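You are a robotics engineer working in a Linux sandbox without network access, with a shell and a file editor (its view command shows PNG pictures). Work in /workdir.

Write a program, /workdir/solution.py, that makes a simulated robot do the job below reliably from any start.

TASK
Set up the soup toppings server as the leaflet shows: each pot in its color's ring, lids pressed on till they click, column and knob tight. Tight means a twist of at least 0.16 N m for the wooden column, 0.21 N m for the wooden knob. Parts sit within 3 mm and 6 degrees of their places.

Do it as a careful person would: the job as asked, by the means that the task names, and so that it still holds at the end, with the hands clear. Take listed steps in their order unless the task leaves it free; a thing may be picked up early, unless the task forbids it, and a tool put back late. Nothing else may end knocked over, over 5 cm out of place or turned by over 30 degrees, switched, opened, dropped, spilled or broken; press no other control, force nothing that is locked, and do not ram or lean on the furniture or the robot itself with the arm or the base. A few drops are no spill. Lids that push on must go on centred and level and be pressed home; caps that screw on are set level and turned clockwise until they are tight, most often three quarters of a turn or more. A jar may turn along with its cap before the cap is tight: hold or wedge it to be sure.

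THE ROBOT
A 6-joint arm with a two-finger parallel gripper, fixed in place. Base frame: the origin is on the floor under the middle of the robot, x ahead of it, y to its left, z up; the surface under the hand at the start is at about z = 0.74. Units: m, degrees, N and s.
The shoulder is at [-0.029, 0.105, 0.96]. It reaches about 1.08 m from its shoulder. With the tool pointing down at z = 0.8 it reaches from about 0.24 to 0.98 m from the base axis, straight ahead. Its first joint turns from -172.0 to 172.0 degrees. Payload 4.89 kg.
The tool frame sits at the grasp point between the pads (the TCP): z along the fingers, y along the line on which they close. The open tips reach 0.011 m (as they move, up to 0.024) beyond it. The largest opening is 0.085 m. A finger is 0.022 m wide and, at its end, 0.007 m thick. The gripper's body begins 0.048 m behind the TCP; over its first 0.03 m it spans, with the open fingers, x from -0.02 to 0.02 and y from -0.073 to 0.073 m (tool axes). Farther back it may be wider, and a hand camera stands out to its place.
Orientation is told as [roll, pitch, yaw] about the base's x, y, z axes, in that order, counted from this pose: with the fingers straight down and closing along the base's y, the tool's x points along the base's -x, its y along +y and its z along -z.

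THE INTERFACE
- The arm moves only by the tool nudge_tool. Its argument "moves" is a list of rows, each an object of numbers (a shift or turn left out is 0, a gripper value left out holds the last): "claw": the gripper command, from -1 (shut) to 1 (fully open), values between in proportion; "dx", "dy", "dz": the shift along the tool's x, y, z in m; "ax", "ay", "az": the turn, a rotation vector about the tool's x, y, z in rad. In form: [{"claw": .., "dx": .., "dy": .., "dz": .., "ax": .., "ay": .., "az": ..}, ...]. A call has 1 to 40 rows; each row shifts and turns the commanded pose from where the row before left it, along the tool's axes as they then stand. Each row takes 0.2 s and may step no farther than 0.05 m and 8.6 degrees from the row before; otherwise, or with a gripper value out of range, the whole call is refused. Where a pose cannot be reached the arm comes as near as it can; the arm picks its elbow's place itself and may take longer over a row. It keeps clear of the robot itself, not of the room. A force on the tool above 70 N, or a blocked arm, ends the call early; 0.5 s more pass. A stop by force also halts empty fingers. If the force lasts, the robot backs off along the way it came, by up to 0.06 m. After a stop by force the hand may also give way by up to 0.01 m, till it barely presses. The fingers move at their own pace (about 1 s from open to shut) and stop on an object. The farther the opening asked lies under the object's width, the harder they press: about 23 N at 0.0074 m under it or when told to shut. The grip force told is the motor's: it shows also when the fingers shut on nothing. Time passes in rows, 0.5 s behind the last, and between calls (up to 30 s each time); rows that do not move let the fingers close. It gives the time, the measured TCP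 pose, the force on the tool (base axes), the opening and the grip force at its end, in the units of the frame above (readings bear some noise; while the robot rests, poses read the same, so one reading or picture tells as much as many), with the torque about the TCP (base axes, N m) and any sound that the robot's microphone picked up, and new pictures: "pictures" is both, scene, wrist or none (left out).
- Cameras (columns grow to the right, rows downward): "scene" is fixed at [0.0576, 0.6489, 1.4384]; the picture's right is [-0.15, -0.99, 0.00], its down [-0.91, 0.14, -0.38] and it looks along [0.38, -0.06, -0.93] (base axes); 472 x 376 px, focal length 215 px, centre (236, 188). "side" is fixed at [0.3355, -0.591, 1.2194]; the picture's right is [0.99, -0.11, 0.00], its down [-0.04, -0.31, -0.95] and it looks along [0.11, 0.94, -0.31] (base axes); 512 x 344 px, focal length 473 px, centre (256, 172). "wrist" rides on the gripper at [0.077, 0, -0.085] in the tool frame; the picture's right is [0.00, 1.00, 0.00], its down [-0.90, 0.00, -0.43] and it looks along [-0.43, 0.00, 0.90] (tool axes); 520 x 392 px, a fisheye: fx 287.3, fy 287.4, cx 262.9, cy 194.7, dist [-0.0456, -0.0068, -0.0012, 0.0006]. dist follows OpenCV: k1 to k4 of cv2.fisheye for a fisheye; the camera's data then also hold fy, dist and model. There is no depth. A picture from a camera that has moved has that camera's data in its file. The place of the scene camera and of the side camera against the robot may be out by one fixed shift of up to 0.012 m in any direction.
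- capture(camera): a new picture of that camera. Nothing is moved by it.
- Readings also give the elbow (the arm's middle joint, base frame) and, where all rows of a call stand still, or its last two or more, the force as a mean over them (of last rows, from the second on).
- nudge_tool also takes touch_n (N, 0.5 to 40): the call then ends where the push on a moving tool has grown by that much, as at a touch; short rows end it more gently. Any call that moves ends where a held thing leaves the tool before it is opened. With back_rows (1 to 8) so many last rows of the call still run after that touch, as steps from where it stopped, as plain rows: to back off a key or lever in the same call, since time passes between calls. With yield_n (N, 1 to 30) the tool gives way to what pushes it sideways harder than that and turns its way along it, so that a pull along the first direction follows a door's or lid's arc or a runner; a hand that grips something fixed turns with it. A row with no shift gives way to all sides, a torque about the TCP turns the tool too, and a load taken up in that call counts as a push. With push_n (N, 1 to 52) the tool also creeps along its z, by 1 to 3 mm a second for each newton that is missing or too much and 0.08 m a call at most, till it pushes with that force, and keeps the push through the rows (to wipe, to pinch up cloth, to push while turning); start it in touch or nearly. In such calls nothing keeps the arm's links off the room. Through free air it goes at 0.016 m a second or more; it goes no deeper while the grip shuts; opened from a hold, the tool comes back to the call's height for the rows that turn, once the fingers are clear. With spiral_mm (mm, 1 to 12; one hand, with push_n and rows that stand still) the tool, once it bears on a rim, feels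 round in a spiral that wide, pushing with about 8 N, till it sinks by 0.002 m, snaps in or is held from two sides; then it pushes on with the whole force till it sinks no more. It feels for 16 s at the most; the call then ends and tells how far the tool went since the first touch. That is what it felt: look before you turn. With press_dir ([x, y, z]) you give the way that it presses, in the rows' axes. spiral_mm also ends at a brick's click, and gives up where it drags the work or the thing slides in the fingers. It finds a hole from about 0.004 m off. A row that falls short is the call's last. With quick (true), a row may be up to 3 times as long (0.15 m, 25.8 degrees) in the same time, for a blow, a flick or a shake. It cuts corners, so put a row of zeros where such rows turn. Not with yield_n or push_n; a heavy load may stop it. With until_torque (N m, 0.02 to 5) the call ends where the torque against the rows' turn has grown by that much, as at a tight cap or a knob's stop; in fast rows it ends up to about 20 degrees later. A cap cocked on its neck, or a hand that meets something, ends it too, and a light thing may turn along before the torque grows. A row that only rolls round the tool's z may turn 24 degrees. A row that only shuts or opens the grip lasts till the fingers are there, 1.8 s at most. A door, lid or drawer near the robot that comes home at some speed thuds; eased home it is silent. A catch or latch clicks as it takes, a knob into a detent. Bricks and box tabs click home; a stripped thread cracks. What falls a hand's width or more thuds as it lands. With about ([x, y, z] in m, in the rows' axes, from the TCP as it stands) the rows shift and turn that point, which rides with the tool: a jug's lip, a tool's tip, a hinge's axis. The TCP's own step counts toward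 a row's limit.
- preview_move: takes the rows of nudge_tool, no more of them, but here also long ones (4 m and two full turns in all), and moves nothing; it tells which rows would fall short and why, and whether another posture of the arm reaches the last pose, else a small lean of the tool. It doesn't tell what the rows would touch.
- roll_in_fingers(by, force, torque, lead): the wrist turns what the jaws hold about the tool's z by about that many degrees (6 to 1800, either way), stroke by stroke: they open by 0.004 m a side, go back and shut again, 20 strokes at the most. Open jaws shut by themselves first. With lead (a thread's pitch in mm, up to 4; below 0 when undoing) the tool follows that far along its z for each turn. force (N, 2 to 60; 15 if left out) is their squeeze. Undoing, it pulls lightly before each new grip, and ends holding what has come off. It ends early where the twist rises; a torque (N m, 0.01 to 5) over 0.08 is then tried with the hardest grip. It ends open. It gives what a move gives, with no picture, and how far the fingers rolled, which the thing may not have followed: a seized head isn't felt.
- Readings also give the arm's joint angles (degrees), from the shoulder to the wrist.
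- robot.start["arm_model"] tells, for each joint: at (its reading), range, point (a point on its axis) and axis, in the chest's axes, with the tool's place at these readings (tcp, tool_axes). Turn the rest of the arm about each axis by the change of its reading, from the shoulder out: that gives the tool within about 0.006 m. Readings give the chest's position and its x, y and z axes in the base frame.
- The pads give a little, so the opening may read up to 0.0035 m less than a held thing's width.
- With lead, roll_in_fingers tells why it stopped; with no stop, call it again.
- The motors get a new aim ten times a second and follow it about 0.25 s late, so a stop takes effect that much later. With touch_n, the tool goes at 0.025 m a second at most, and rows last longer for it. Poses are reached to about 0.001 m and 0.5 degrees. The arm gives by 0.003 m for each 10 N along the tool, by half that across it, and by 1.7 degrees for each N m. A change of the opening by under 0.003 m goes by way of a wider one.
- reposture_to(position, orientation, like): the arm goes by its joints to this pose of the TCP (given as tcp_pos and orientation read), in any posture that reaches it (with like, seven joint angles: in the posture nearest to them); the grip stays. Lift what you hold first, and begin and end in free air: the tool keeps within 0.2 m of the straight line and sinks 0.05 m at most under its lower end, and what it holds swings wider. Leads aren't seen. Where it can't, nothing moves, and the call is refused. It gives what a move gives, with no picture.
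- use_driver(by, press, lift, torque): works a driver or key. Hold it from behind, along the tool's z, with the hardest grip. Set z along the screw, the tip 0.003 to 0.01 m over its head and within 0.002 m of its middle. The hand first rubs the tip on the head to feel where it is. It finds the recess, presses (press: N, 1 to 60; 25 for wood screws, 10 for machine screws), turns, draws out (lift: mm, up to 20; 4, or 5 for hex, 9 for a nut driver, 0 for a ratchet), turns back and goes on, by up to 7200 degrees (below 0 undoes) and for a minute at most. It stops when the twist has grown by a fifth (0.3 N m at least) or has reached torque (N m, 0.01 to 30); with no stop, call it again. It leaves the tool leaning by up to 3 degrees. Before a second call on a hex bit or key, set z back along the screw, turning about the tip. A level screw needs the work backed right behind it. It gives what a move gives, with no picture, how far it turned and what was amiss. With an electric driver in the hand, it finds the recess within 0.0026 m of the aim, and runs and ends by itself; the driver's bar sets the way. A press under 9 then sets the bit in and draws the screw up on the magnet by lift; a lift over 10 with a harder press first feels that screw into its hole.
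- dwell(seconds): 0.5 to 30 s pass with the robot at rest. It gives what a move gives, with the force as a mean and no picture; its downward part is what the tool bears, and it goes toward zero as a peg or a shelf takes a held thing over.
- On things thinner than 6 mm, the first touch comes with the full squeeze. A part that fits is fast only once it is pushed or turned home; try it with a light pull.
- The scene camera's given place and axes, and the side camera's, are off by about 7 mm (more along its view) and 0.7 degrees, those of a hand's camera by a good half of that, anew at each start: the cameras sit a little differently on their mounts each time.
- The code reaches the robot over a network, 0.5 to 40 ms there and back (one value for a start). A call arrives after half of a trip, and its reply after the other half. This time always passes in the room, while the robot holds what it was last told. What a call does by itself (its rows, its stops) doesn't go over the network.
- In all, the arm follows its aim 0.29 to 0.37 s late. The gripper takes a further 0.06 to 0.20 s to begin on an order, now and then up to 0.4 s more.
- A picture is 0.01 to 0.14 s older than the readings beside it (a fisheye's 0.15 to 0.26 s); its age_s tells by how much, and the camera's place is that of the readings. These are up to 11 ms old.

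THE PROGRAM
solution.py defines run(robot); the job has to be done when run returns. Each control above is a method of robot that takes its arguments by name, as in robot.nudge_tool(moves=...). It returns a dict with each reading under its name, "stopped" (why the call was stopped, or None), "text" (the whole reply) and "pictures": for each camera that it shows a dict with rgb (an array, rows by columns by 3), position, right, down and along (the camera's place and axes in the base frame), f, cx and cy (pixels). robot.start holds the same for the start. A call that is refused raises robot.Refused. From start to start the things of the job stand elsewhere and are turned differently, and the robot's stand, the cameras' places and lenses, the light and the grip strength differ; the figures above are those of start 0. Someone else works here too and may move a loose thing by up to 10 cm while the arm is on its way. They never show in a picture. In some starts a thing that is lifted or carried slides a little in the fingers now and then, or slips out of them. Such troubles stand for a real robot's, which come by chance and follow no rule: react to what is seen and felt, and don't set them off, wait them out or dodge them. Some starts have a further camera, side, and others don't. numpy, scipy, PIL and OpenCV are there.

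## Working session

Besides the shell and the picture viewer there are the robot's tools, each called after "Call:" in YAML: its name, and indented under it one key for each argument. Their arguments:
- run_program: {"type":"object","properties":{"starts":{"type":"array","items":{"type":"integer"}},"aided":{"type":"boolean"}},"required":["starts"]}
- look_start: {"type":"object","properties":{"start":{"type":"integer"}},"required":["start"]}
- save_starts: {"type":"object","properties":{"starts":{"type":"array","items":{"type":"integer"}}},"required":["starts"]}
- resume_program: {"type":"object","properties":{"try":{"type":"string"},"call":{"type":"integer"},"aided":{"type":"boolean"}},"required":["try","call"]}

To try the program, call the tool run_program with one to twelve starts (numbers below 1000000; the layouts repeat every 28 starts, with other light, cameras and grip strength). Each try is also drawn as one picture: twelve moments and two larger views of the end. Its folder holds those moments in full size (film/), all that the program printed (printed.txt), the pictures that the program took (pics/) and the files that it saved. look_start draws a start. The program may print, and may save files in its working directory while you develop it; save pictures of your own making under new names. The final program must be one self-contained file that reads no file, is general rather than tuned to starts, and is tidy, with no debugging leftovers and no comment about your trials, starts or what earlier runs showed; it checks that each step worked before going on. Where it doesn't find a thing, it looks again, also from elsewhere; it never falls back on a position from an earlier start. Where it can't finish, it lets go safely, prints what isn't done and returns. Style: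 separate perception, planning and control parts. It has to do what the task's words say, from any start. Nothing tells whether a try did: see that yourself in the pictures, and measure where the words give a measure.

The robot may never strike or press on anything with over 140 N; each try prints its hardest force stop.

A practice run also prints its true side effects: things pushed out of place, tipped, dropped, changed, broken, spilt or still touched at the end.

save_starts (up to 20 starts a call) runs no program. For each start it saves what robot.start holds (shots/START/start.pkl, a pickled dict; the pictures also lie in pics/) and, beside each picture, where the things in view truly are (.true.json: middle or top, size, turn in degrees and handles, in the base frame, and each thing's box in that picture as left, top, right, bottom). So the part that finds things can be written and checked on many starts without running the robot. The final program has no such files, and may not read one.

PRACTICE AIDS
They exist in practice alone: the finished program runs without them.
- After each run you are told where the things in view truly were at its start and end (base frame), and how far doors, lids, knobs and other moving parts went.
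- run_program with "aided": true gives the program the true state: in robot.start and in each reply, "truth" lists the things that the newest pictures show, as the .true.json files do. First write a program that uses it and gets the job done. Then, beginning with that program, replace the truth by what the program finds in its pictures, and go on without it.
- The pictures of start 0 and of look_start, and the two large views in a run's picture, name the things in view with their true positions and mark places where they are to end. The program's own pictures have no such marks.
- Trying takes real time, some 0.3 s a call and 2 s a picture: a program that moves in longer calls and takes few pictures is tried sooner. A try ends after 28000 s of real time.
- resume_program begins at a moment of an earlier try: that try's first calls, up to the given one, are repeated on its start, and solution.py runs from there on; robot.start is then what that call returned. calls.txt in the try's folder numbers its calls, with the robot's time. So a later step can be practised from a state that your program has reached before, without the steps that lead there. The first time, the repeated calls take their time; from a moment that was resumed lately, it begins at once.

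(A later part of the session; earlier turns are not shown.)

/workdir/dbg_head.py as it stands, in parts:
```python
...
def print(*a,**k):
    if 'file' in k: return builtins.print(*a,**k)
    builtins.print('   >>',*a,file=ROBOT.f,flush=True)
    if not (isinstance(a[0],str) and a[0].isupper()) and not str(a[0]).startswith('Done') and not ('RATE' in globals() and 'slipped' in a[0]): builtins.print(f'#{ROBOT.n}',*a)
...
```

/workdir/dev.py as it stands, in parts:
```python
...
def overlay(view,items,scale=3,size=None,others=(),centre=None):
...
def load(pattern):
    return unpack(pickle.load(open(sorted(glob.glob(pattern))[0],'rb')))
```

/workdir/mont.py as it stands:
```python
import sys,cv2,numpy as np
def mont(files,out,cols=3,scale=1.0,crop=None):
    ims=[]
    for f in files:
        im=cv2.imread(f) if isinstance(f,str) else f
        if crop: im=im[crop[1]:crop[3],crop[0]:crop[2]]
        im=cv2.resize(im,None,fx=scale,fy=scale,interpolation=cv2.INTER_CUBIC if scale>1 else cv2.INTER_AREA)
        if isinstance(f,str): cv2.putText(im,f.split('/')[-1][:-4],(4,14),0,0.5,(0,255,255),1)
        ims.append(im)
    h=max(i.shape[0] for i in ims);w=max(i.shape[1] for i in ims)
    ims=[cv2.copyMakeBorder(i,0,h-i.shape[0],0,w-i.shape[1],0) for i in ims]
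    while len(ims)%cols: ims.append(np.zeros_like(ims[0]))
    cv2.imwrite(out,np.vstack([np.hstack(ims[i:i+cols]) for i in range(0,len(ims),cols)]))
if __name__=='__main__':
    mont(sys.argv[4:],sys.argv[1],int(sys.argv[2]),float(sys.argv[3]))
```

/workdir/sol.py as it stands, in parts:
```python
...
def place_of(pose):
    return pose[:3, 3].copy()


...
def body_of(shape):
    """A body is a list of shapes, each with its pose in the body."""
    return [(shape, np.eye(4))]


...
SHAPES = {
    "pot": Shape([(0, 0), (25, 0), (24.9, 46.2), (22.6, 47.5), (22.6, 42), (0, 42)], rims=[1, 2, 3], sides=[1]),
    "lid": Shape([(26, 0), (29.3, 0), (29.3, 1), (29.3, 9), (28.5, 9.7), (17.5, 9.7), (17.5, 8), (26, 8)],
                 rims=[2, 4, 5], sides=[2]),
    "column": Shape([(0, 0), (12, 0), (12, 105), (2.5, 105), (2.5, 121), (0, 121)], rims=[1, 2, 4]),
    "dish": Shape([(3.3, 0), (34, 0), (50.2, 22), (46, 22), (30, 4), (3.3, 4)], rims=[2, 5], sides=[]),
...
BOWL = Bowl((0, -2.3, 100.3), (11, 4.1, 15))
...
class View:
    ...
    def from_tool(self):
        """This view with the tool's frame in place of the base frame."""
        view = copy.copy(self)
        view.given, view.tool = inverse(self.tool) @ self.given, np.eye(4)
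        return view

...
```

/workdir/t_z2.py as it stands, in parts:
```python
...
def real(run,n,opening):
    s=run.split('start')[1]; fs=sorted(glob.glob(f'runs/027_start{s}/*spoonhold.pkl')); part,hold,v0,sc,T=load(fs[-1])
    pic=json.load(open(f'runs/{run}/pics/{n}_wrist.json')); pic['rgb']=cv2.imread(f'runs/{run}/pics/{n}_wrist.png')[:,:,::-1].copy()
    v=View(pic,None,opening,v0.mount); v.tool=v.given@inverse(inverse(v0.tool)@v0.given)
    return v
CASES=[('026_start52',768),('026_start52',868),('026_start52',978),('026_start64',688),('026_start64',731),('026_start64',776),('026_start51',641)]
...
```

```bash
cd /workdir; cat dbg_head.py; cat variant.py; cat var.sh dbg.sh build.sh; ls runs/027*/ | head -50
```

```text
# ---- development wrapper
import pickle, time, traceback
class LogRobot:
    def __init__(s,r): s.r=r; s.start=r.start; s.Refused=r.Refused; s.n=0; s.f=open('trace.txt','w'); s.pics=0; s.truth={}; s.t0=time.time()
    def __getattr__(s,name):
        def f(**kw):
            import sys
            d=getattr(s.r,name)(**kw); s.n+=1
            fr=sys._getframe(1); st=[]
            while fr and fr.f_code.co_name not in ('run','_run'):
                st.append(fr.f_code.co_name); fr=fr.f_back
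            st=[x for x in st if x not in('call','run_rows','<lambda>','<listcomp>')][:4][::-1]
            o={k:v for k,v in kw.items() if k not in('moves','pictures')}
            if d.get('pictures'):
                s.pics+=1
                for t in (d.get('truth') or {}).get('things',[]) if isinstance(d.get('truth'),dict) else d.get('truth') or []: s.truth[t['name']]=t
            print(f"#{s.n} t{d['t']} W{time.time()-s.t0:.0f} {'>'.join(st)} r{len(kw.get('moves',[]))} {o if o else ''} {d['tcp_pos']} {d['orientation']} F{d.get('mean force',d['force'])} T{d['ft_torque']} w{d['gripper_width']}",'PIC' if d.get('pictures') else '',(d['stopped'] or '').split(';')[0].replace('the force on the tool changed by as much as was asked','touch'),d.get('heard') or '',file=s.f,flush=True)
            return d
        return f
import builtins
def print(*a,**k):
    if 'file' in k: return builtins.print(*a,**k)
    builtins.print('   >>',*a,file=ROBOT.f,flush=True)
    if not (isinstance(a[0],str) and a[0].isupper()) and not str(a[0]).startswith('Done') and not ('RATE' in globals() and 'slipped' in a[0]): builtins.print(f'#{ROBOT.n}',*a)
def dump(name,*things):
    import zlib
    def pack(x):
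        if isinstance(x,View): return ('view',cv2.imencode('.png',x.rgb)[1],{k:v for k,v in x.__dict__.items() if k not in('rgb','image','free')})
        if isinstance(x,Part): return ('part',{k:pack(v) for k,v in x.__dict__.items()})
        if isinstance(x,Scene): return ('scene',x.server,x.leaflet,[pack(dataclasses.replace(p,views=[])) for p in x.parts],x.holders,x.clearings,x.table_top)
        if isinstance(x,list): return [pack(y) for y in x]
        return x
    pickle.dump([pack(t) for t in things],open(f'd{ROBOT.n:04d}_{name}.pkl','wb'))
_examine=examine
def examine(part,views,scene):
    dump('examine',part,views,scene); s=_examine(part,views,scene)
    print('EXAMINE',part.name,np.round(place_of(part.pose),4),'NONE' if s is None else f'{np.round((place_of(s.pose)-place_of(part.pose))*1000,1)} {"P"*part.perched} t{tilt_of(s.pose):.0f} m{s.match:.2f}')
    return s
_measure_hold=measure_hold
def measure_hold(part,hold,view):
    dump('hold',part,hold,view); h=_measure_hold(part,hold,view)
    print('HOLD',part.name,np.round((place_of(h)-place_of(hold))*1000,1),f'{angle_between(h[:3,2],hold[:3,2]):.1f}')
    return h
_hover=Fitter.hover
def _hov(self,seat,height):
    before=self.hold; v=_hover(self,seat,height)
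    if self.held.kind=='spoon':
        T=self.arm.reading.get('truth'); T=T.get('things') if isinstance(T,dict) else T
        dump('spoonhold',self.held,before,v,self.scene,T)
    return v
Fitter.hover=_hov
_detect=detect
def detect(kind,views,plan,scene,count):
    if kind=='pot' or len(scene.parts)>=17 and kind!='knob' or any(p.placed for p in scene.parts): dump('detect_'+kind,views,scene,None)
    f=_detect(kind,views,plan,scene,count)
    print('DETECT',kind,count,[f'{np.round(place_of(p.pose),3)} t{tilt_of(p.pose):.0f} m{p.match:.2f}' for p in f])
    return f
_whereabouts=whereabouts
def whereabouts(part,views,plan,scene):
    dump('where_'+part.kind,views,scene,[p is part for p in scene.parts].index(True),plan.xy.mean((0,1)),ROBOT.truth)
    f=_whereabouts(part,views,plan,scene)
    print('WHERE',part.name,[f'{np.round(p.middle,3)} t{tilt_of(p.pose):.0f} m{p.match:.2f}' for p in f])
    return f
_perches=perches
def perches(part,views,centre,scene):
    f=_perches(part,views,centre,scene)
    print('PERCHES',part.name,[f'{np.round(p.middle,3)} t{tilt_of(p.pose):.0f} m{p.match:.2f}' for p in f])
    return f
_measure_seated=measure_seated
def measure_seated(part,seat,views,others,**k):
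    dump('seated',part,seat,views); return _measure_seated(part,seat,views,others,**k)
_choose=Planner.choose_grip
def _choose_grip(self,part,seat,present,shunned=(),purpose='seat'):
    import sys
    g=_choose(self,part,seat,present,shunned,purpose)
    if sys._getframe(1).f_code.co_name=='take': print('GRIP',part.name,purpose,g and f'cost {g.cost:.1f} pitch {angle_between(g.tool[:3,2],-UP):.0f} open {g.opening:.3f} turn {yaw_of(g.turn):.0f}')
    return g
Planner.choose_grip=_choose_grip
_run=run
def run(robot):
    global ROBOT
    ROBOT=LogRobot(robot)
    try: _run(ROBOT)
    except Exception: builtins.print(traceback.format_exc()[-1200:])
    builtins.print(f'calls {ROBOT.n} pics {ROBOT.pics} cpu {time.process_time():.0f} wall {time.time()-ROBOT.t0:.0f} mem {__import__('resource').getrusage(0).ru_maxrss//1024}')
DUMP=dump

import os, resource
RNG=np.random.default_rng(int(time.time()*1000)%100000)
DROPS=[]
_bring=Fitter.bring_in
def _bring_in(self,seat):
    """Lets the part go on the way to the server, as a slip would."""
    if DROPS and DROPS[-1] is self.held:
        DROPS.pop(); a=self.arm; h=HANDLING[self.held.kind]
        goal=raised(self.scene.server@seat,h.entry+HOVER)@inverse(self.hold)
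        corners=self.planner.route(a.pose,goal,a.opening,self.held,self.hold)
        way=np.concatenate([a.kinematics.line(p,q,0.04,8.0)[1:] for p,q in zip([a.pose]+corners,corners)])
        near=[i for i,p in enumerate(way) if flat_distance(place_of(p@self.hold),place_of(self.scene.server))<NEAR and flat_distance(place_of(p),place_of(goal))>0.005]
        k=int(RNG.choice(near or [len(way)-1]))
        rows=[]
        for i,ch in enumerate(np.linalg.inv(np.r_[[a.pose],way[:-1]])@way):
            rows.append(dict(zip(("dx","dy","dz","ax","ay","az"),map(float,np.r_[place_of(ch),Rotation.from_matrix(ch[:3,:3]).as_rotvec()]))))
        rows[max(k-1,0)]['claw']=a.claw(h.width+0.012)
        a.carrying=False
        a.run_rows(rows[:k+3])
        print('Dropped',self.held.name,f'{k}/{len(rows)}',f'r={flat_distance(place_of(way[k]@self.hold),place_of(self.scene.server)):.2f}')
        raise Dropped('test')
    return _bring(self,seat)
Fitter.bring_in=_bring_in
_install=Fitter.install
def _safe(self,part,seat):
    if RNG.random()<RATE[part.kind] and not part.placed and not DROPS: DROPS.append(part)
    try: _install(self,part,seat)
    except Trouble as t:
        print('Gave up:',t); DROPS.clear(); self.stand_clear(); part.placed=True
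        if 'seen' in str(t): part.pose=shift(0,0,0)
        raise GaveUp()
class GaveUp(Exception): pass
Fitter.install=_safe
def _steps(self):
    def ring_of(pot): return RING_PLACES[list(HUES).index(pot.colour)]
    done=[]
    def safely(f):
        try: f(); return True
        except GaveUp: return False
    def pots():
        for _ in range(6):
            pot=self.easiest('pot',ring_of)
            if safely(lambda:self.install(pot,ring_of(pot))): done.append(pot)
    def lids():
        for pot in done[:LIDS]:
            seat=inverse(self.scene.server)@raised(pot.pose,LID_SEAT)
            safely(lambda:self.install(self.easiest('lid',lambda _:seat),seat))
    def stack():
        all(safely(lambda:self.stack(k)) for k in ('column','dish','knob'))
    def spoons():
        for socket in SOCKET_PLACES: safely(lambda:self.install(self.easiest("spoon", lambda _: socket), socket))
    return [_all_steps(self)[0],('pots',pots),('lids',lids),('stack',stack),('spoons',spoons)]
_all_steps=Assembly.steps
Assembly.steps=_steps
def _sweeps(self): yield self.sweep(35,0.96)
Lookout.sweeps=_sweeps
#!/bin/bash
# usage: var.sh "NEAR=0.17; LIDS=6; RATE=dict(pot=.5,lid=.5,column=1,dish=1,knob=1,spoon=1)"
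cd /workdir; ./dbg.sh; echo "$1" >> solution.py
cat variant.py >> solution.py; python3 -m py_compile solution.py
#!/bin/bash
cd /workdir; ./build.sh; cat sol.py dbg_head.py > solution.py; python3 -m py_compile solution.py
#!/bin/bash
# plain build: drops the print("UPPERCASE", ...) development lines
cd /workdir; cat src/[a-z]_*.py > sol.py; grep -vE '^\s*print\("[A-Z]+", ' sol.py > solution.py; python3 -m py_compile solution.py
runs/027_start51/:
calls.txt
d0035_detect_pot.pkl
d0039_examine.pkl
d0047_hold.pkl
d0053_seated.pkl
d0057_seated.pkl
d0061_examine.pkl
d0069_hold.pkl
d0081_seated.pkl
d0085_seated.pkl
d0089_examine.pkl
d0097_hold.pkl
d0107_seated.pkl
d0111_seated.pkl
d0115_examine.pkl
d0123_hold.pkl
d0130_seated.pkl
d0134_seated.pkl
d0139_examine.pkl
d0148_hold.pkl
d0155_seated.pkl
d0159_seated.pkl
d0163_examine.pkl
d0172_hold.pkl
d0180_seated.pkl
d0184_seated.pkl
d0192_seated.pkl
d0196_seated.pkl
d0200_examine.pkl
d0208_hold.pkl
d0218_examine.pkl
d0226_hold.pkl
d0235_examine.pkl
d0243_hold.pkl
d0258_examine.pkl
d0266_hold.pkl
d0281_examine.pkl
d0289_hold.pkl
d0299_examine.pkl
d0307_hold.pkl
d0316_examine.pkl
d0325_hold.pkl
d0383_seated.pkl
d0388_examine.pkl
d0397_hold.pkl
d0409_seated.pkl
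d0413_examine.pkl
d0421_hold.pkl
d0490_seated.pkl
```

```bash
cd /workdir; sed -n 560,662p src/e_find.py; cat pz.py pd.py; ls runs/027_start5[12]/*spoonhold* runs/027_start64/*spoonhold*
```

```text
    for row, column in zip(*linear_sum_assignment(costs)):
        pots[row].colour = list(HUES)[column]


BOWL_MATCH = 0.38    # the least share of a bowl's outline that must lie on edges


def read_bowl(part, views, play):
    """The spoon's pose, turned about its handle and shifted by up to play to fit its bowl, and how well that fits."""
    ticks = np.linspace(-play, play, 1 + 2 * min(round(play / 0.0003), 9))
    shifts = np.array([(x, y, 0) for x in ticks for y in ticks if np.hypot(x, y) <= play + 1e-6])
    views = [view for view in views if view.shows(apply(part.pose, BOWL.centre), 30)]

    def support(pose):
        total = np.zeros(len(shifts))
        for view in views:
            points, tangents, _ = BOWL.edges(apply(inverse(pose), view.eye), 0.00195)
            probe = EdgeProbe(view, apply(pose, points), tangents @ pose[:3, :3].T, 4 + round(4000 * play), 6.0)
            total += probe.support(shifts @ probe.gain.T, 1.0) / len(points) / len(views)
        return total

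    poses = [part.pose @ turn("z", yaw) for yaw in range(0, 360, 2)]
    scores = np.array([support(pose) for pose in poses])
    best = np.argmax(sum(np.roll(scores.max(axis=1), k) for k in range(-2, 3)))
    return moved(poses[best], shifts[np.argmax(scores[best])]), float(scores[best].max())


def measure_fallen_spoon(spoon, views, scene):
    """The pose of a spoon that does not stand, fitted to its handle and its bowl, and how well the bowl fits."""
    body, options = body_of(spoon.shape) + body_of(BOWL), fit_options(spoon, scene.solids(spoon))
    pose, match = read_bowl(spoon, views, play=0.004)
    pose = fit_edges(body, pose, views, (0.002, 0.002, 0.003, 4, 4, 4), (2, 1.2, 0.8),
                     prior=spoon.pose @ turn("z", yaw_of(inverse(spoon.pose) @ pose)), **options)
    middle, axis = apply(pose, spoon.shape.height / 2 * UP), pose[:3, 2]
    afloat = wrap(middle[2] - scene.table - spoon.shape.outline[1, 0], BOARD)
    # Shiny metal tells its slant badly, but its height tells whether it lies flat.
    if lean_of(pose) > 84 and abs(afloat) < 0.0024 and middle[2] < scene.table + 2 * BOARD:
        flat = frame(middle - afloat * UP, swing(axis, axis * (1, 1, 0)) @ pose[:3, :3])
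        pose = fit_edges(body, flat @ shift(z=-spoon.shape.height / 2), views, (0.002, 0.002, 0, 0, 0, 3),
                         (2, 1.2, 0.8), **options)
    level = along(place_of(pose), pose[:3, 2])
    return level @ turn("z", round(yaw_of(inverse(level) @ pose), -1)), match


def match_of(part, views, others):
    return edge_score(part.body, part.pose, views, **fit_options(part, others))


def examine(part, views, scene):
    """The part as close views show it, at or near its known place; None if the last view does not show it there."""
    others = scene.solids(part)
    options = fit_options(part, others)
    pose = slide_search(part.body, part.pose, views, 0.012, step=0.0015, blur=2.0, **options)
    earlier = part.views[:3] if flat_distance(place_of(pose), place_of(part.pose)) < 0.004 else []
    seen = measure(dataclasses.replace(part, pose=pose), views + earlier, scene, part)
    for level in (scene.table, scene.table + BOARD):
        if lean_of(seen.pose) < 1 and abs(seen.lowest - level) < 0.003:
            rested = moved(seen.pose, (level - seen.lowest) * UP)
            seen.pose = fit_edges(part.body, rested, views, (0.002, 0.002, 0, 0, 0, 0), (2.0, 1.2, 0.8), **options)
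    seen.match = match_of(seen, views[-1:], others)
    seen.pose = moved(seen.pose, max(scene.table - seen.lowest, 0) * UP)
    return seen if seen.match > 0.85 * LOOKS[part.kind].match else None


def measure_hold(part, hold, view):
    """The held part's pose in the tool frame; it may have slid down between the pads, or swung round them."""
    views, options = [view.from_tool()], fit_options(part, [])
    down = -view.tool[2, :3] * (1, 0, 1)
    pinch = shift(z=fingertip_reach(view.opening) - 0.008)

    def swung(pivot, sag=0.0):
        return pinch @ turn("x", sag) @ turn("y", pivot) @ inverse(pinch) @ hold

    def best_fit(starts, spread, blurs=(3, 1.8, 1.0, 0.8)):
        poses = [fit_edges(part.body, start, views, spread, blurs, **options) for start in starts]
        return max(((pose, edge_score(part.body, pose, views, **options)) for pose in poses), key=lambda fit: fit[1])

    if part.kind == "dish":
        # It is held by its wall alone, so it may also sag and slide outward.
        starts = [swung(pivot, sag) for pivot in (0, -10, 10) for sag in (0, -6, 6, -12, 12)]
        pose, match = best_fit(starts, (0.004, 0.004, 0.004, 5, 5, 5), (6, 4, 2.5, 1.5, 1.0, 0.8))
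        change = place_of(pose) - place_of(hold)
        print("HOLDS", round(match, 2), np.round(change * 1000, 1))
        if match < 0.35:
            return hold
        return pose if np.linalg.norm(change) > 0.0035 else moved(hold, change / 2)
    unmoved, match = best_fit([hold], (0.0003, 0.0003, 0.0002, 0.3, 0.3, 0))
    starts = [moved(swung(pivot), slid * down)
              for pivot in (0, -6, 6, -12, 12, -20, 20) for slid in np.arange(0, 0.025, 0.002)]
    starts.sort(key=lambda pose: -edge_score(part.body, pose, views, blur=2.5, **options))
    pose, other_match = best_fit(starts[:6], (0.0003, 0.0003, 0.0005, 0.3, 1.0, 0))
    print("HOLDS", round(match, 2), round(other_match, 2), np.round(place_of(unmoved) - place_of(hold), 4) * 1000, np.round(place_of(pose) - place_of(hold), 4) * 1000, round(angle_between(pose[:3, 2], hold[:3, 2]), 1))
    if other_match > match + 0.08:
        return pose
    return moved(hold, 0.5 * (place_of(unmoved) - place_of(hold)) * (1, 0, 0))


def measure_seated(part, seat, views, others, rise=0.002):
    """The part's pose as the views show it at its seat, and how well it matches."""
    seated = dataclasses.replace(part, pose=seat)
    pose = fit_edges(part.body, seat, views, (0.002, 0.002, rise, 0, 0, 0), blurs_for(seated, views, 0.003),
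                     **fit_options(seated, others))
    return pose, match_of(dataclasses.replace(part, pose=pose), views, others)
import sys,cv2
from mont import mont
ims=[]
for a in sys.argv[1:]:
    if ':' in a: run,a=a.split(':')
    im=cv2.imread(f'runs/{run}/pics/{int(a):03d}_wrist.png')[120:360,213:313]; im=cv2.resize(im,None,fx=3,fy=3,interpolation=cv2.INTER_CUBIC); cv2.putText(im,run[-2:]+':'+a,(5,20),0,0.6,(0,255,255),2); ims.append(im)
mont(ims,'v/v1.png',6)
"""pd.py run_start:call ... : montage of the wrist pictures with these numbers"""
import sys,cv2
from mont import mont
ims=[]
for a in sys.argv[1:]:
    if ':' in a: run,a=a.split(':')
    im=cv2.imread(f'runs/{run}/pics/{int(a):03d}_wrist.png'); cv2.putText(im,run[-2:]+':'+a,(5,20),0,0.6,(0,255,255),2); ims.append(im)
mont(ims,'v/v1.png',3)
runs/027_start51/d0502_spoonhold.pkl
runs/027_start51/d0528_spoonhold.pkl
runs/027_start51/d0556_spoonhold.pkl
runs/027_start52/d0630_spoonhold.pkl
runs/027_start52/d0652_spoonhold.pkl
runs/027_start52/d0674_spoonhold.pkl
runs/027_start64/d0581_spoonhold.pkl
runs/027_start64/d0608_spoonhold.pkl
runs/027_start64/d0633_spoonhold.pkl
runs/027_start64/d0658_spoonhold.pkl
```

```bash
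cd /workdir; cat > t_a1.py <<'E'
from t_z2 import *
ims=[]
for run,n in CASES:
    v=real(run,n,0.005)
    ims.append(cv2.resize(v.rgb[100:392,200:330,::-1],None,fx=2,fy=2,interpolation=cv2.INTER_CUBIC))
for f in sorted(glob.glob('runs/027_start*/*spoonhold.pkl'))[:7]:
    part,hold,v,sc,T=load(f)
    ims.append(overlay(v.from_tool(),[(body_of(SHAPES['spoon'])+body_of(BOWL),hold)],2)[200:784,400:660])
    print(f,v.opening,np.round(place_of(hold)*1000,1),np.round(hold[:3,2],3))
mont(ims,'v/v1.png',7)
E
python3 t_a1.py
```

```text
runs/027_start51/d0502_spoonhold.pkl 0.0088 [-31.2   0.   72.4] [ 0.53   0.    -0.848]
runs/027_start51/d0528_spoonhold.pkl 0.0089 [ 0.2  0.  81.8] [ 0.  0. -1.]
runs/027_start51/d0556_spoonhold.pkl 0.0089 [-0.3  0.  82. ] [ 0.  0. -1.]
runs/027_start52/d0630_spoonhold.pkl 0.0091 [-30.8   0.   73.1] [ 0.53   0.    -0.848]
runs/027_start52/d0652_spoonhold.pkl 0.009 [-0.4  0.  82.6] [ 0.  0. -1.]
runs/027_start52/d0674_spoonhold.pkl 0.0091 [ 0.5  0.  82.3] [ 0.  0. -1.]
runs/027_start64/d0581_spoonhold.pkl 0.0089 [-31.6   0.   73.6] [ 0.53   0.    -0.848]
```

View /workdir/v/v1.png

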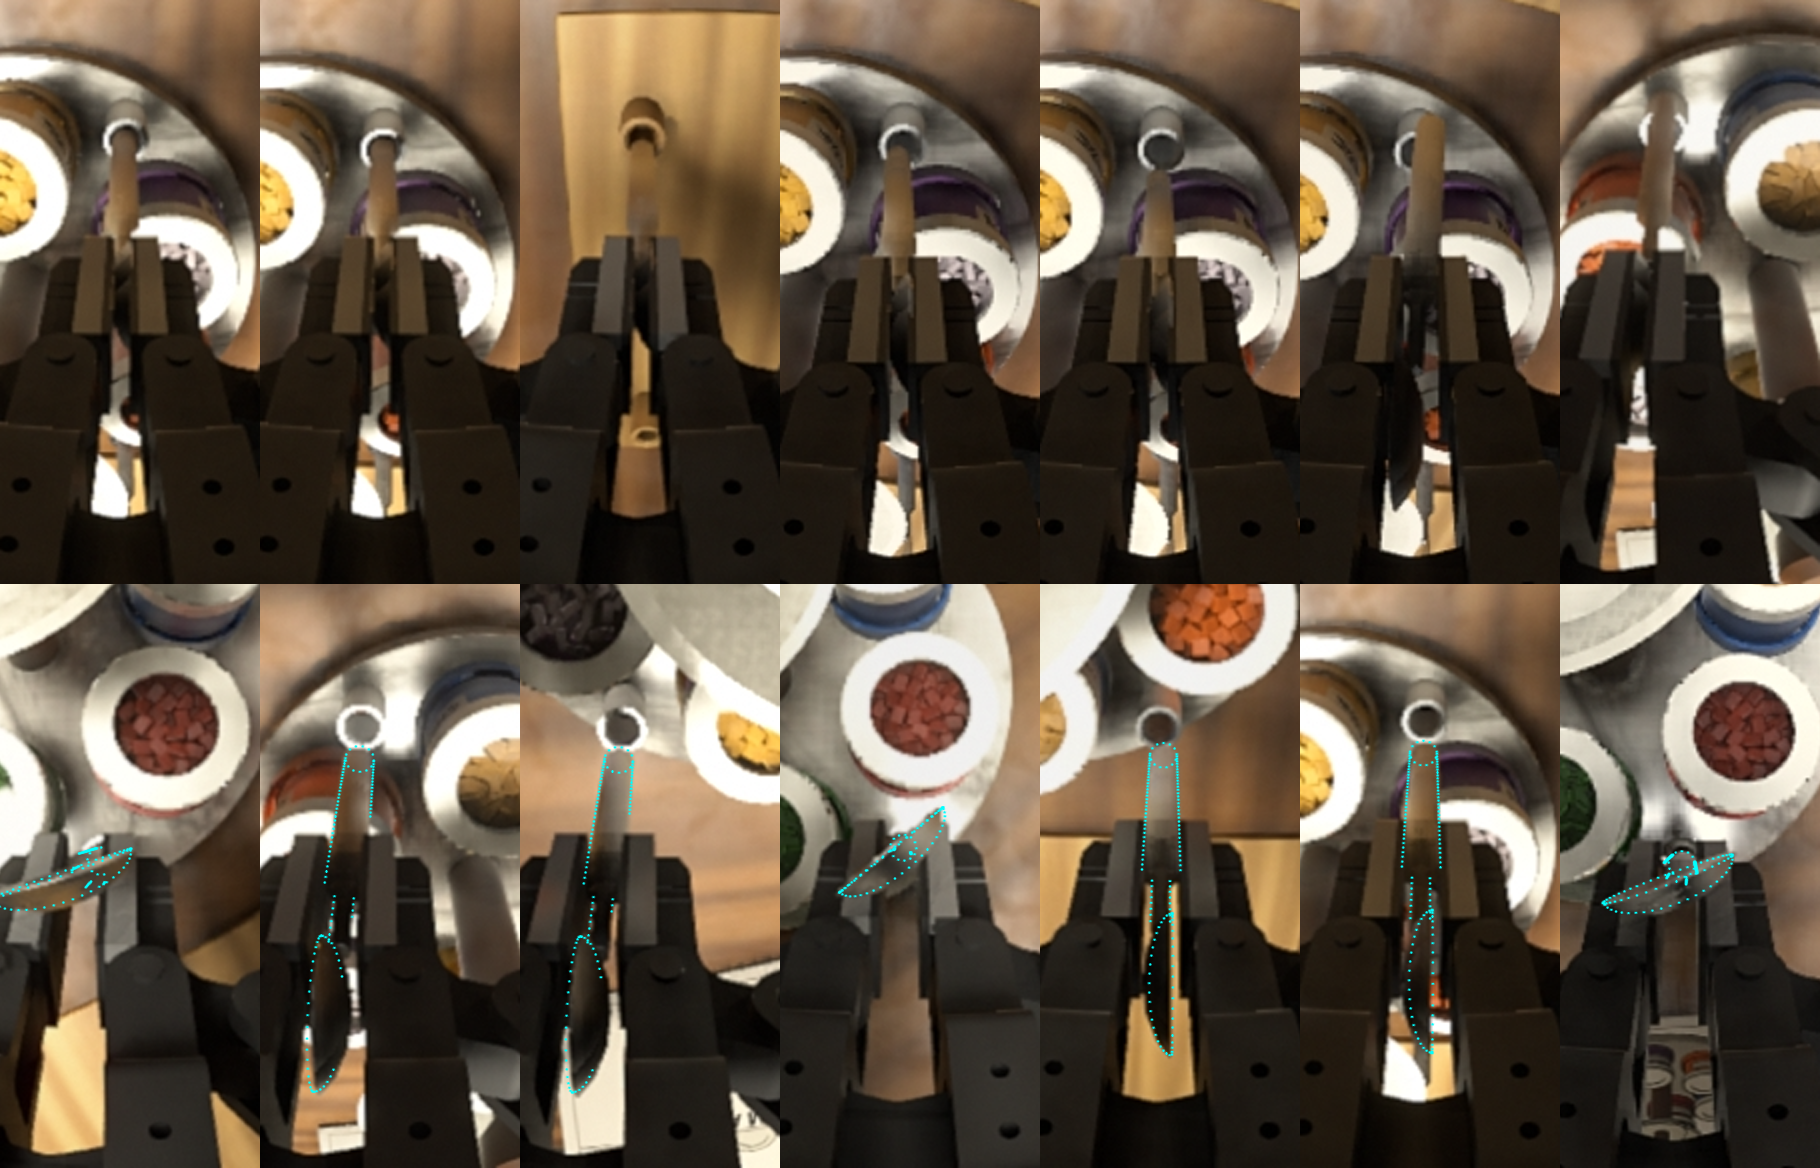

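```bash
cd /workdir; cat t_z1.py; python3 t_z1.py | tail -40; cat > t_a2.py <<'E'
from dev import *
part,hold,v,sc,T=load('runs/027_start51/d0502_spoonhold.pkl')
for t in T:
    if 'spoon' in t['name']: print(t)
E
python3 t_a2.py; cat t_y1.py | head -30; nproc
```

```text
import glob,re,numpy as np
for f in sorted(glob.glob('runs/0[12][0-9]_start*/trace.txt')):
    if f[5:8]<'017': continue
    out=[];kind=None;w0=None
    for l in open(f):
        if 'GRIP' in l: kind=l.split('GRIP')[1].split(' seat')[0].split(' stand')[0].strip(); pitch=re.findall(r'pitch (\d+)',l)
        if 'grasp>set_opening' in l: w0=float(re.findall(r' w([0-9.]+)',l)[0])
        if 'hover>look_from>view' in l and kind=='spoon':
            w=float(re.findall(r' w([0-9.]+)',l)[0])
            if abs(w-w0)>0.0005: out.append(f'{l.split()[0]} spoon p{pitch} w {w0}->{w}')
        if '>> HOLD ' in l:
            v=np.array(re.findall(r'\[(.*)\]',l)[0].split(),float); a=float(l.split()[-1].replace('m','0*').split('*')[0])
            if np.linalg.norm(v)>2.5 or a>2: out.append(l.split('HOLD')[1].strip())
    if out: print(f[5:-10],*out,sep=' | ')
017_start14 | column [ 1.9  0.3 -3.6] 1.2 m0.60
017_start17 | lid [-2.3  0.1  3.8] 5.5 m0.39 | lid [-1.2 -0.2  4.1] 0.3 m0.45
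017_start18 | column [ 1.   0.4 -3.1] 1.0 m0.57
017_start2 | column [ 2.6 -0.2 -6.7] 3.3 m0.65 | column [  1.3   0.2 -18.2] 1.1 m0.71 | column [ 0.2  0.2 -4.2] 0.1 m0.72
017_start20 | lid [-0.8  0.3 -4.6] 1.4 m0.63 | column [ 2.2  0.8 -3.3] 1.1 m0.57
017_start21 | column [ 1.2  0.8 -2.9] 1.1 m0.48
017_start22 | column [ 1.7  0.5 -6.8] 3.8 m0.55
017_start23 | column [ 1.2  0.  -4.7] 2.6 m0.46
017_start24 | purple pot [0.3 0.2 5.3] 0.6 m0.58
017_start26 | green pot [5.3 0.6 1.6] 5.7 m0.49
018_start1 | lid [2.4 0.  1.8] 7.2 | lid [ 1.7 -0.2  1.9] 1.4 | lid [ 2.2 -0.2  1.5] 6.7 | lid [ 1.7 -0.4  1.8] 1.3
018_start7 | dish [-0.2 -0.1 17.3] 0.5
019_start2 | column [ 0.4  0.1 12.2] 0.9
020_start27 | green pot [ 0.1 -0.2 12.3] 0.3 | red pot [ 0.4 -0.1  3.8] 2.1
020_start33 | lid [-2.2  0.3 -1.4] 13.5
021_start11 | lid [ 2.4 -0.2  2.6] 7.0 | lid [3.  0.3 2.3] 0.8
021_start15 | yellow pot [5.1 0.6 3.3] 11.3
021_start7 | purple pot [ 0.2 -0.1  6. ] 0.4
021_start8 | red pot [0.5 0.1 2.5] 2.8 | red pot [1.5 0.2 4.8] 5.9 | orange pot [0.2 0.3 3.3] 1.1
023_start36 | orange pot [-2.9  0.   2.6] 4.5
023_start37 | purple pot [-0.3 -0.1  4.7] 0.4
023_start41 | blue pot [-0.1  0.2 13.7] 1.2 | yellow pot [0.3 0.4 2.6] 1.8 | column [ 0.2  0.3 12.2] 1.5
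025_start48 | purple pot [ 0.1 -0.1  2.7] 1.1 | lid [-3.2  0.  -1.5] 20.3 | lid [ 2.  -0.1  0.1] 9.5
027_start52 | purple pot [ 0.2 -0.2  2.7] 0.5 | green pot [0.1 0.1 8.2] 0.5 | blue pot [-0.4 -0.1  9.7] 0.1
027_start64 | green pot [-0.2  0.2  2.3] 2.3
{'name': 'topping spoon', 'centre': [0.184, 0.827, 0.806], 'size': [0.023, 0.009, 0.115], 'yaw': -45.0, 'tilt': 0, 'foot_top_z': [0.748, 0.863]}
{'name': 'topping spoon', 'centre': [0.244, 0.767, 0.806], 'size': [0.023, 0.009, 0.115], 'yaw': -45.0, 'tilt': 0, 'foot_top_z': [0.748, 0.863]}
{'name': 'topping spoon', 'centre': [0.272, 0.532, 0.873], 'size': [0.023, 0.009, 0.115], 'yaw': 34.0, 'tilt': 0, 'foot_top_z': [0.815, 0.931]}
from dev import *
import sys
def cached(name):
    f,top,parts=pickle.load(open(name,'rb'))
    views,sc,_=load(f); sc.table_top=top
    return views,sc,[Part(k,p,match=m,in_holder=h) for k,p,m,h in parts]
if __name__=='__main__':
  NAMES={'spoon':'spoon','pot':' pot','lid':'pot lid','dish':'dish'}
  for name in sorted(glob.glob('cache/*.pkl')):
    s=int(name.split('start')[1][:-4]); f,top,parts=pickle.load(open(name,'rb'))
    out=[]
    for t in truth(s):
        kind='lid' if 'lid' in t['name'] else next((k for k in ('spoon','pot','dish','column','knob') if k in t['name']),None)
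        if not kind: continue
        d=min(flat_distance(apply(p,SHAPES[k].height/2*UP),t['centre']) for k,p,m,h in parts if k==kind)
        if d>0.008: out.append((t['name'],t['centre'],round(d,3)))
    low={k:round(min(m for kk,p,m,h in parts if kk==k),2) for k in COUNTS}
    print(name[6:-4],*[f'{k}:{v}' for k,v in low.items()],out)
2
```

```bash
cd /workdir; sed -n '676,792p' runs/026_start64/calls.txt | cut -c1-170; cat runs/026_start64/printed.txt | tail
```

```text
676 1197.3 s nudge_tool
677 1199.0 s nudge_tool
678 1200.0 s nudge_tool
679 1200.9 s nudge_tool
680 1201.8 s nudge_tool
681 1203.1 s dwell
682 1205.0 s nudge_tool
683 1206.3 s dwell
684 1207.2 s nudge_tool
685 1208.4 s nudge_tool
686 1209.7 s dwell
687 1210.7 s nudge_tool
688 1211.8 s nudge_tool
689 1213.1 s dwell
690 1214.0 s nudge_tool
691 1215.1 s nudge_tool
692 1216.5 s dwell
693 1217.4 s nudge_tool
694 1218.5 s nudge_tool
695 1219.8 s dwell
696 1220.7 s nudge_tool
697 1222.0 s nudge_tool
698 1223.3 s dwell
699 1224.2 s nudge_tool
700 1225.3 s nudge_tool
701 1227.2 s nudge_tool
702 1228.9 s nudge_tool
703 1234.4 s nudge_tool
704 1235.3 s nudge_tool
705 1237.0 s nudge_tool
706 1237.9 s nudge_tool
707 1240.4 s nudge_tool
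708 1241.3 s nudge_tool
709 1243.0 s nudge_tool
710 1243.9 s nudge_tool
711 1246.0 s nudge_tool
712 1249.7 s nudge_tool
713 1250.8 s nudge_tool
714 1252.3 s nudge_tool
715 1253.8 s nudge_tool
716 1259.4 s nudge_tool
717 1260.3 s nudge_tool
718 1262.2 s nudge_tool
719 1263.1 s nudge_tool
720 1264.0 s nudge_tool
721 1264.9 s nudge_tool
722 1266.2 s dwell
723 1270.5 s nudge_tool
724 1271.8 s nudge_tool
725 1273.5 s nudge_tool
726 1279.1 s nudge_tool
727 1280.0 s nudge_tool
728 1281.7 s nudge_tool
729 1282.6 s nudge_tool
730 1284.6 s nudge_tool
731 1285.5 s nudge_tool
732 1288.5 s nudge_tool
733 1289.4 s nudge_tool
734 1292.0 s nudge_tool
735 1292.9 s nudge_tool
736 1296.0 s nudge_tool
737 1297.0 s nudge_tool
738 1302.3 s nudge_tool
739 1303.2 s nudge_tool
740 1304.9 s nudge_tool
741 1305.8 s nudge_tool
742 1307.9 s nudge_tool
743 1308.8 s nudge_tool
744 1311.7 s nudge_tool
745 1312.6 s nudge_tool
746 1315.3 s nudge_tool
747 1316.2 s nudge_tool
748 1319.3 s nudge_tool
749 1320.2 s nudge_tool
750 1326.5 s nudge_tool
751 1327.5 s nudge_tool
752 1330.0 s nudge_tool
753 1330.9 s nudge_tool
754 1333.6 s nudge_tool
755 1334.5 s nudge_tool
756 1336.2 s nudge_tool
757 1337.2 s nudge_tool
758 1339.7 s nudge_tool
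759 1340.6 s nudge_tool
760 1343.1 s nudge_tool
761 1344.0 s nudge_tool
762 1358.6 s nudge_tool
763 1360.3 s nudge_tool
764 1361.2 s nudge_tool
765 1362.4 s nudge_tool
766 1368.9 s nudge_tool
767 1369.8 s nudge_tool
768 1374.1 s nudge_tool
769 1375.0 s nudge_tool
770 1382.0 s nudge_tool
771 1383.1 s nudge_tool
772 1384.0 s nudge_tool
773 1385.2 s nudge_tool
774 1391.7 s nudge_tool
775 1392.6 s nudge_tool
776 1396.9 s nudge_tool
777 1397.8 s nudge_tool
778 1403.2 s nudge_tool
779 1404.3 s nudge_tool
780 1405.2 s nudge_tool
781 1411.8 s nudge_tool
782 1412.7 s nudge_tool
783 1416.6 s nudge_tool
784 1417.5 s nudge_tool
785 1420.4 s nudge_tool
786 1423.5 s nudge_tool
787 1424.4 s nudge_tool
788 1427.0 s nudge_tool
789 1427.9 s nudge_tool
790 1430.6 s nudge_tool
791 1431.5 s nudge_tool
792 1433.2 s nudge_tool
The lid is not where it was; looking for it.
Done: the lids on the pots.
The column took a twist of 0.34 N m.
Done: the column.
Done: the dish.
The knob took a twist of 0.34 N m.
Done: the knob.
The spoon does not sit right; taking it again.
The spoon is not where it was; looking for it.
Stopped: the spoon is not to be seen. Not done: the spoons in their sockets.
```

```bash
cd /workdir; ls runs/026_start64/pics | tr '\n' ' ' | sed 's/_wrist.json//g; s/[0-9]*_wrist.png//g' | cut -c1-1500; ls runs/026_start64; head -3 runs/026_start64/calls.txt;  tail -3 runs/026_start64/calls.txt
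```

```text
000_scene.json 000_scene.png 000_side.json 000_side.png 000  004  006  009  011  014  016  019  021  024  026  029  032  034  037  039  042  044  048  050  061  075  078  081  085  087  098  108  110  113  116  118  128  137  139  141  144  147  156  158  160  163  165  174  187  189  191  195  197  206  219  221  223  225  228  236  249  251  254  262  264  267  269  271  280  293  295  304  315  318  326  328  330  333  335  337  339  341  343  345  348  350  358  373  375  383  393  395  403  417  419  427  441  443  451  499  502  504  514  526  528  530  532  540  621  623  625  633  643  645  647  649  660  674  676  678  680  688  731  763  765  767  769  776  786  788  790  792  794  796  799  801  803  805  807  809  811  813  815  817  819  821  824  827  830  833  836  838  841  843  845  848  850  852  854  856  858  862  865  867  870  873  876  879  882  884  887  889  891  894  896  898  900  902  904  906  908  910  912  914  916  918  920  922  924  926  928  930  932  934  936  939  941  943  945  947  949  951  953  955  957  959  961  963  965  967  969  971  973  975  977  979  
calls.txt
film
film.png
pics
printed.txt
solution.py
1 1.5 s nudge_tool
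2 5.0 s nudge_tool
3 6.0 s nudge_tool
914 1697.4 s nudge_tool
915 1698.3 s nudge_tool
916 1703.1 s nudge_tool
```

```bash
cd /workdir; python3 pd.py 026_start64:763 765 767 769 776 786
```

```text
(no output)
```

View /workdir/v/v1.png

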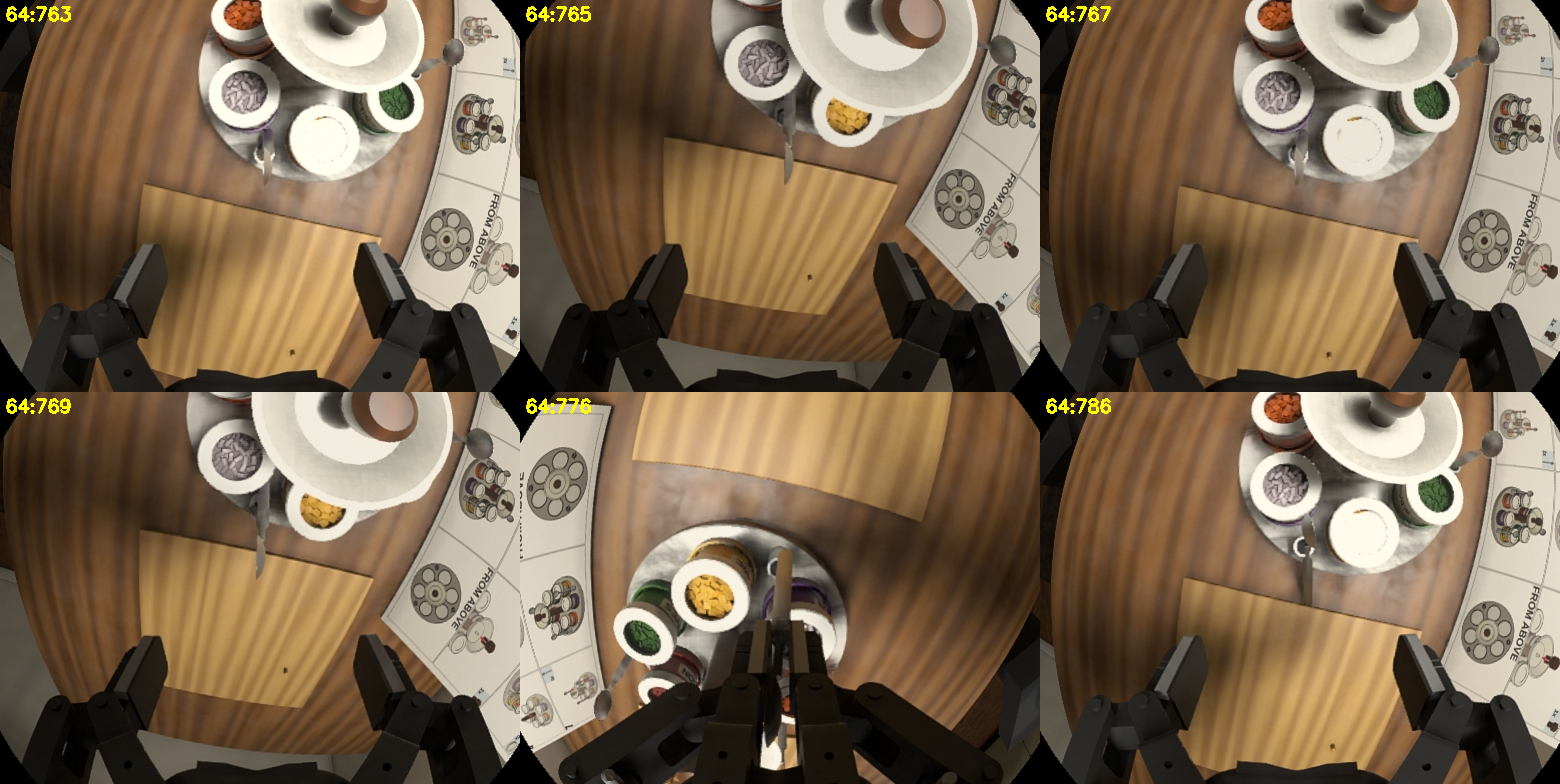

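```bash
cd /workdir; sed -n 86,168p src/e_find.py; cat src/f_fallen.py
```

```text
def edge_directions(image, faint):
    """At each pixel, the cosine and sine of twice the edge normal's direction; they shrink where the edge is faint."""
    gx, gy = cv2.Sobel(image, -1, 1, 0, scale=1 / 8), cv2.Sobel(image, -1, 0, 1, scale=1 / 8)
    xx, yy, xy = (np.einsum("ijk,ijk->ij", a, b) for a, b in ((gx, gx), (gy, gy), (gx, gy)))
    return np.dstack([xx - yy, 2 * xy]) / (xx + yy + faint ** 2)[..., None]


class Plan:
    """A square grid on the table, onto which pictures are laid as if seen from above."""

    COARSE = 8

    def __init__(self, centre, half, cell=0.0025):
        self.cell = cell
        count = int(np.ceil(2 * half / cell / self.COARSE))
        ticks = (np.arange(count) - (count - 1) / 2) * cell * self.COARSE
        self.coarse = np.stack(np.meshgrid(centre[0] + ticks, centre[1] + ticks), axis=-1)
        self.xy = self.fine(self.coarse)

    def fine(self, values):
        return cv2.resize(values.astype(np.float32), None, fx=self.COARSE, fy=self.COARSE)

    def lay(self, view, image, z):
        """The image's values on the level z, and how well the view shows each cell."""
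        points = np.dstack([self.coarse, np.full(self.coarse.shape[:2], z)])
        pixels = self.fine(view.project(points))
        steepness = self.fine(unit(points - view.eye)[..., 2] ** 4)
        return (cv2.remap(image.astype(np.float32), pixels, None, cv2.INTER_LINEAR),
                cv2.remap(view.free, pixels, None, cv2.INTER_NEAREST) * steepness)

    def offsets(self, radius):
        """The places (x, y, 0) of a kernel's cells."""
        size = int(radius / self.cell) + 2
        y, x = np.mgrid[-size:size + 1, -size:size + 1] * self.cell
        return np.dstack([x, y, 0 * x])

    @staticmethod
    def _filter(values, kernel):
        return cv2.filter2D(values.astype(np.float32), -1, kernel.astype(np.float32), borderType=cv2.BORDER_CONSTANT)

    def mosaic(self, views, images, z):
        """The images laid on the level z: their weighted sum and the sum of the weights."""
        laid = [self.lay(view, image, z) for view, image in zip(views, images)]
        return sum(values * weight for values, weight in laid), sum(weight for _, weight in laid)

    def mean(self, mosaic, kernel):
        """The mosaic's mean over the kernel's area round every cell."""
        return self._filter(mosaic[0], kernel) / (self._filter(mosaic[1], kernel) + 0.03 * kernel.sum())

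    def band(self, inner, outer):
        radius = np.linalg.norm(self.offsets(outer), axis=2)
        return (radius >= inner) & (radius <= outer)

    def quarters(self, inner, outer):
        x, y, _ = np.moveaxis(self.offsets(outer), 2, 0)
        return [self.band(inner, outer) & side for side in (x >= abs(y), -x >= abs(y), y >= abs(x), -y >= abs(x))]

    def circle_votes(self, views, images, z, size):
        """How much of a circle round each cell runs along edges of the pictures."""
        laid = [self.lay(view, image, z) for view, image in zip(views, images)]
        directions = sum(edge_directions(values, 0.06) * weight[..., None] for values, weight in laid)
        straight, diagonal = cv2.split(directions)
        weight = sum(weight for _, weight in laid)
        x, y, _ = np.moveaxis(self.offsets(size + self.cell), 2, 0)
        radius, angle = np.hypot(x, y), np.arctan2(y, x)
        kernel = np.exp(-0.5 * ((radius - size) / (0.6 * self.cell)) ** 2)
        kernel /= kernel.sum()
        votes = self._filter(straight, kernel * np.cos(2 * angle)) + self._filter(diagonal, kernel * np.sin(2 * angle))
        return votes / (self._filter(weight, kernel) + 0.15)

    def peaks(self, score, apart, least, count):
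        """The cells with the highest scores, best first."""
        left, found = score.copy(), []
        while len(found) < count and left.max() > least:
            found.append(np.unravel_index(np.argmax(left), left.shape))
            left[np.linalg.norm(self.xy - self.xy[found[-1]], axis=-1) < apart] = -np.inf
        return found


RING_TOPS = np.array([apply(place, circle(0.0277, 0.008)) for place in RING_PLACES])



# ======================================================================================
# Perception: a part that has come down on or against other things
# ======================================================================================

class Landing:
    """A grid over the place where a part may have come down."""

    CELL = 0.003
    HALF = 0.18
    DEPTH = 0.2

    def __init__(self, centre, table):
        self.corner = np.r_[centre[:2] - self.HALF, table]
        self.size = (np.array([2 * self.HALF, 2 * self.HALF, self.DEPTH]) / self.CELL).astype(int)

    def cells_of(self, points):
        return np.round((points - self.corner) / self.CELL).astype(int)

    def relief(self, solids, border):
        """The height of the solids, or else of the table, over each cell and over a border of more cells."""
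        heights = np.full(self.size[:2] + 2 * border, self.corner[2] + BOARD / 2, np.float32)
        points = np.concatenate([apply(pose, shape.skin(self.CELL / 2)) for shape, pose in solids])
        cells = self.cells_of(points)[:, :2] + border
        inside = ((cells >= 0) & (cells < heights.shape)).all(axis=1)
        np.maximum.at(heights, tuple(cells[inside].T), points[inside, 2])
        return heights

    def rests(self, shape, solids):
        """The poses in which the shape can rest: turned a little any way, its middle would lie higher.

        They come as pairs: a stance with its middle at the origin, and the places for that middle.
        """
        border = int(np.hypot(shape.radius, shape.height / 2) / self.CELL) + 2
        heights, (rows, cols) = self.relief(solids, border), self.size[:2]
        step = 10 if shape.stubby else 6
        stances = np.array([[turn("z", yaw) @ turn("y", tilt) @ shift(z=-shape.height / 2)
                             for yaw in range(0, 360, step)] for tilt in range(0, 181, step)])
        levels = np.zeros(stances.shape[:2] + (rows, cols), np.float32)
        for index in np.ndindex(stances.shape[:2]):
            points = apply(stances[index], shape.skin(self.CELL))
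            points = points[np.argsort(points[:, 2])]
            cells = np.trunc(points[:, :2] / self.CELL).astype(int) + border
            for k in np.unique(cells @ (2 * border, 1), return_index=True)[1]:
                i, j = cells[k]
                np.maximum(levels[index], heights[i:i + rows, j:j + cols] - np.float32(points[k, 2]), out=levels[index])
        lowest = minimum_filter(levels, (3, 3, 1, 1), mode=("nearest", "wrap", "nearest", "nearest"))
        resting = levels < lowest + 0.0007
        resting[[0, -1], 1:] = False
        for index in np.ndindex(stances.shape[:2]):
            xy = self.corner[:2] + np.argwhere(resting[index]) * self.CELL
            yield stances[index], np.c_[xy, levels[index][resting[index]]]

    def volume(self, views, images):
        """For each cell of the space over the grid, the mean of the images' values in the views that show it."""
        points = self.corner + np.indices(self.size).transpose(1, 2, 3, 0) * self.CELL
        total = count = 0
        for view, image in zip(views, images):
            values, seen = np.moveaxis(view.sample(view.project(points), np.dstack([image, view.free])), -1, 0)
            total, count = total + values * seen, count + seen
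        return total / (count + 0.5)

    def mean_at(self, volume, points):
        return volume[tuple(np.moveaxis(np.clip(self.cells_of(points), 0, self.size - 1), -1, 0))].mean(axis=-1)


def evenly(values, count):
    return values[np.linspace(0, len(values) - 1, count).astype(int)]


@functools.cache
def outlines(shape):
    """The shape's visible edge points and tangents, as seen from its +x side, every ten degrees from above to below."""
    found = []
    for angle in range(0, 181, 10):
        eye = shape.height / 2 * UP + 0.3 * turn("y", angle)[:3, 2]
        points, tangents, outward = shape.edges(eye, 0.002)
        shown = ~shape.hides(points + 0.0005 * outward, eye)
        found.append((evenly(points[shown], 32), evenly(tangents[shown], 32)))
    return np.array(found)


def strange_edges(view, solids):
    """The picture's edge directions, blurred, without the edges of the known solids."""
    strange = view.free.copy()
    for x, y in np.round(view.project(visible_edges(solids, np.eye(4), view, spacing=0.001)[0])).astype(int):
        cv2.circle(strange, (x, y), 2, 0, -1)
    return cv2.GaussianBlur(edge_directions(np.log(view.image + 30), 0.03) * strange[..., None], (0, 0), 1.5)


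def outline_votes(shape, middles, axes, view, edges):
    """For each place and axis of the shape, how much of its outline runs along the edges."""
    rays = unit(view.eye - middles)
    cosine = np.sum(rays * axes, axis=1)
    toward = unit(rays - cosine[:, None] * axes)
    turned = np.stack([toward, np.cross(axes, toward), axes], axis=1)
    seen = outlines(shape)[np.round(np.degrees(np.arccos(np.clip(cosine, -1, 1))) / 10).astype(int)]
    points = middles[:, None] + (seen[:, 0] - shape.height / 2 * UP) @ turned
    pixels = view.project(points)
    x, y = np.moveaxis(unit(view.project(points + 1e-4 * seen[:, 1] @ turned) - pixels), -1, 0)
    straight, diagonal = np.moveaxis(view.sample(pixels, edges), -1, 0)
    return np.mean(straight * (y * y - x * x) - diagonal * 2 * x * y, axis=1)


def spot_fallen(part, views, centre, scene, count):
    """Rough poses in which the part can rest near the centre, and which suit the pictures; best first."""
    shape, others, landing = part.shape, scene.solids(part), Landing(centre, scene.table)
    colours = [tint(view.image, part.colour) if part.colour else LOOKS[part.kind].surface(view) for view in views]
    volume, skin = landing.volume(views, np.float32(colours)), evenly(shape.skin(landing.CELL), 23)
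    rows = []
    for stance, middles in landing.rests(shape, others):
        colour = landing.mean_at(volume, middles[:, None] + apply(stance, skin))
        rows.append(np.c_[middles, np.tile(stance[:3, 2], (len(middles), 1)), colour][colour > 0.1])
    rows = np.concatenate(rows)
    rows = rows[np.argsort(-rows[:, 6])[:200000]]
    middles, axes, score = rows[:, :3], rows[:, 3:6], np.zeros(len(rows))
    outline = FLAT_SPOON if part.kind == "spoon" else shape
    for view in views:
        edges = strange_edges(view, others)
        for first in range(0, len(rows), 5000):
            some = slice(first, first + 5000)
            score[some] += outline_votes(outline, middles[some], axes[some], view, edges) * rows[some, 6]
    poses = []
    while len(poses) < count and score.max(initial=0) > 0:
        best = np.argmax(score)
        poses.append(along(middles[best], axes[best]) @ shift(z=-shape.height / 2))
        score[(np.linalg.norm(middles - middles[best], axis=1) < 0.01) & (axes @ axes[best] > 0.9)] = 0
    return poses


def perches(part, views, centre, scene):
    """The part as it may rest on or against the known things near the centre, the likeliest guess first."""
    found = []
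    for pose in spot_fallen(part, views, centre, scene, 12):
        guess = Part(part.kind, pose, part.colour, strayed=True, perched=True)
        guess = measure(guess, best_views(guess, views, 6), scene, part)
        print("PERCH", np.round(apply(pose, part.shape.height / 2 * UP), 3), round(tilt_of(pose)), np.round(guess.middle, 3), round(tilt_of(guess.pose)), round(guess.match, 2), is_at_rest(guess, scene, part))
        if guess.match > 0.85 * LOOKS[part.kind].match and is_at_rest(guess, scene, part):
            found.append(guess)
    return [guess for guess in distinct(found) if has_colour_of(guess, part, scene)]
```

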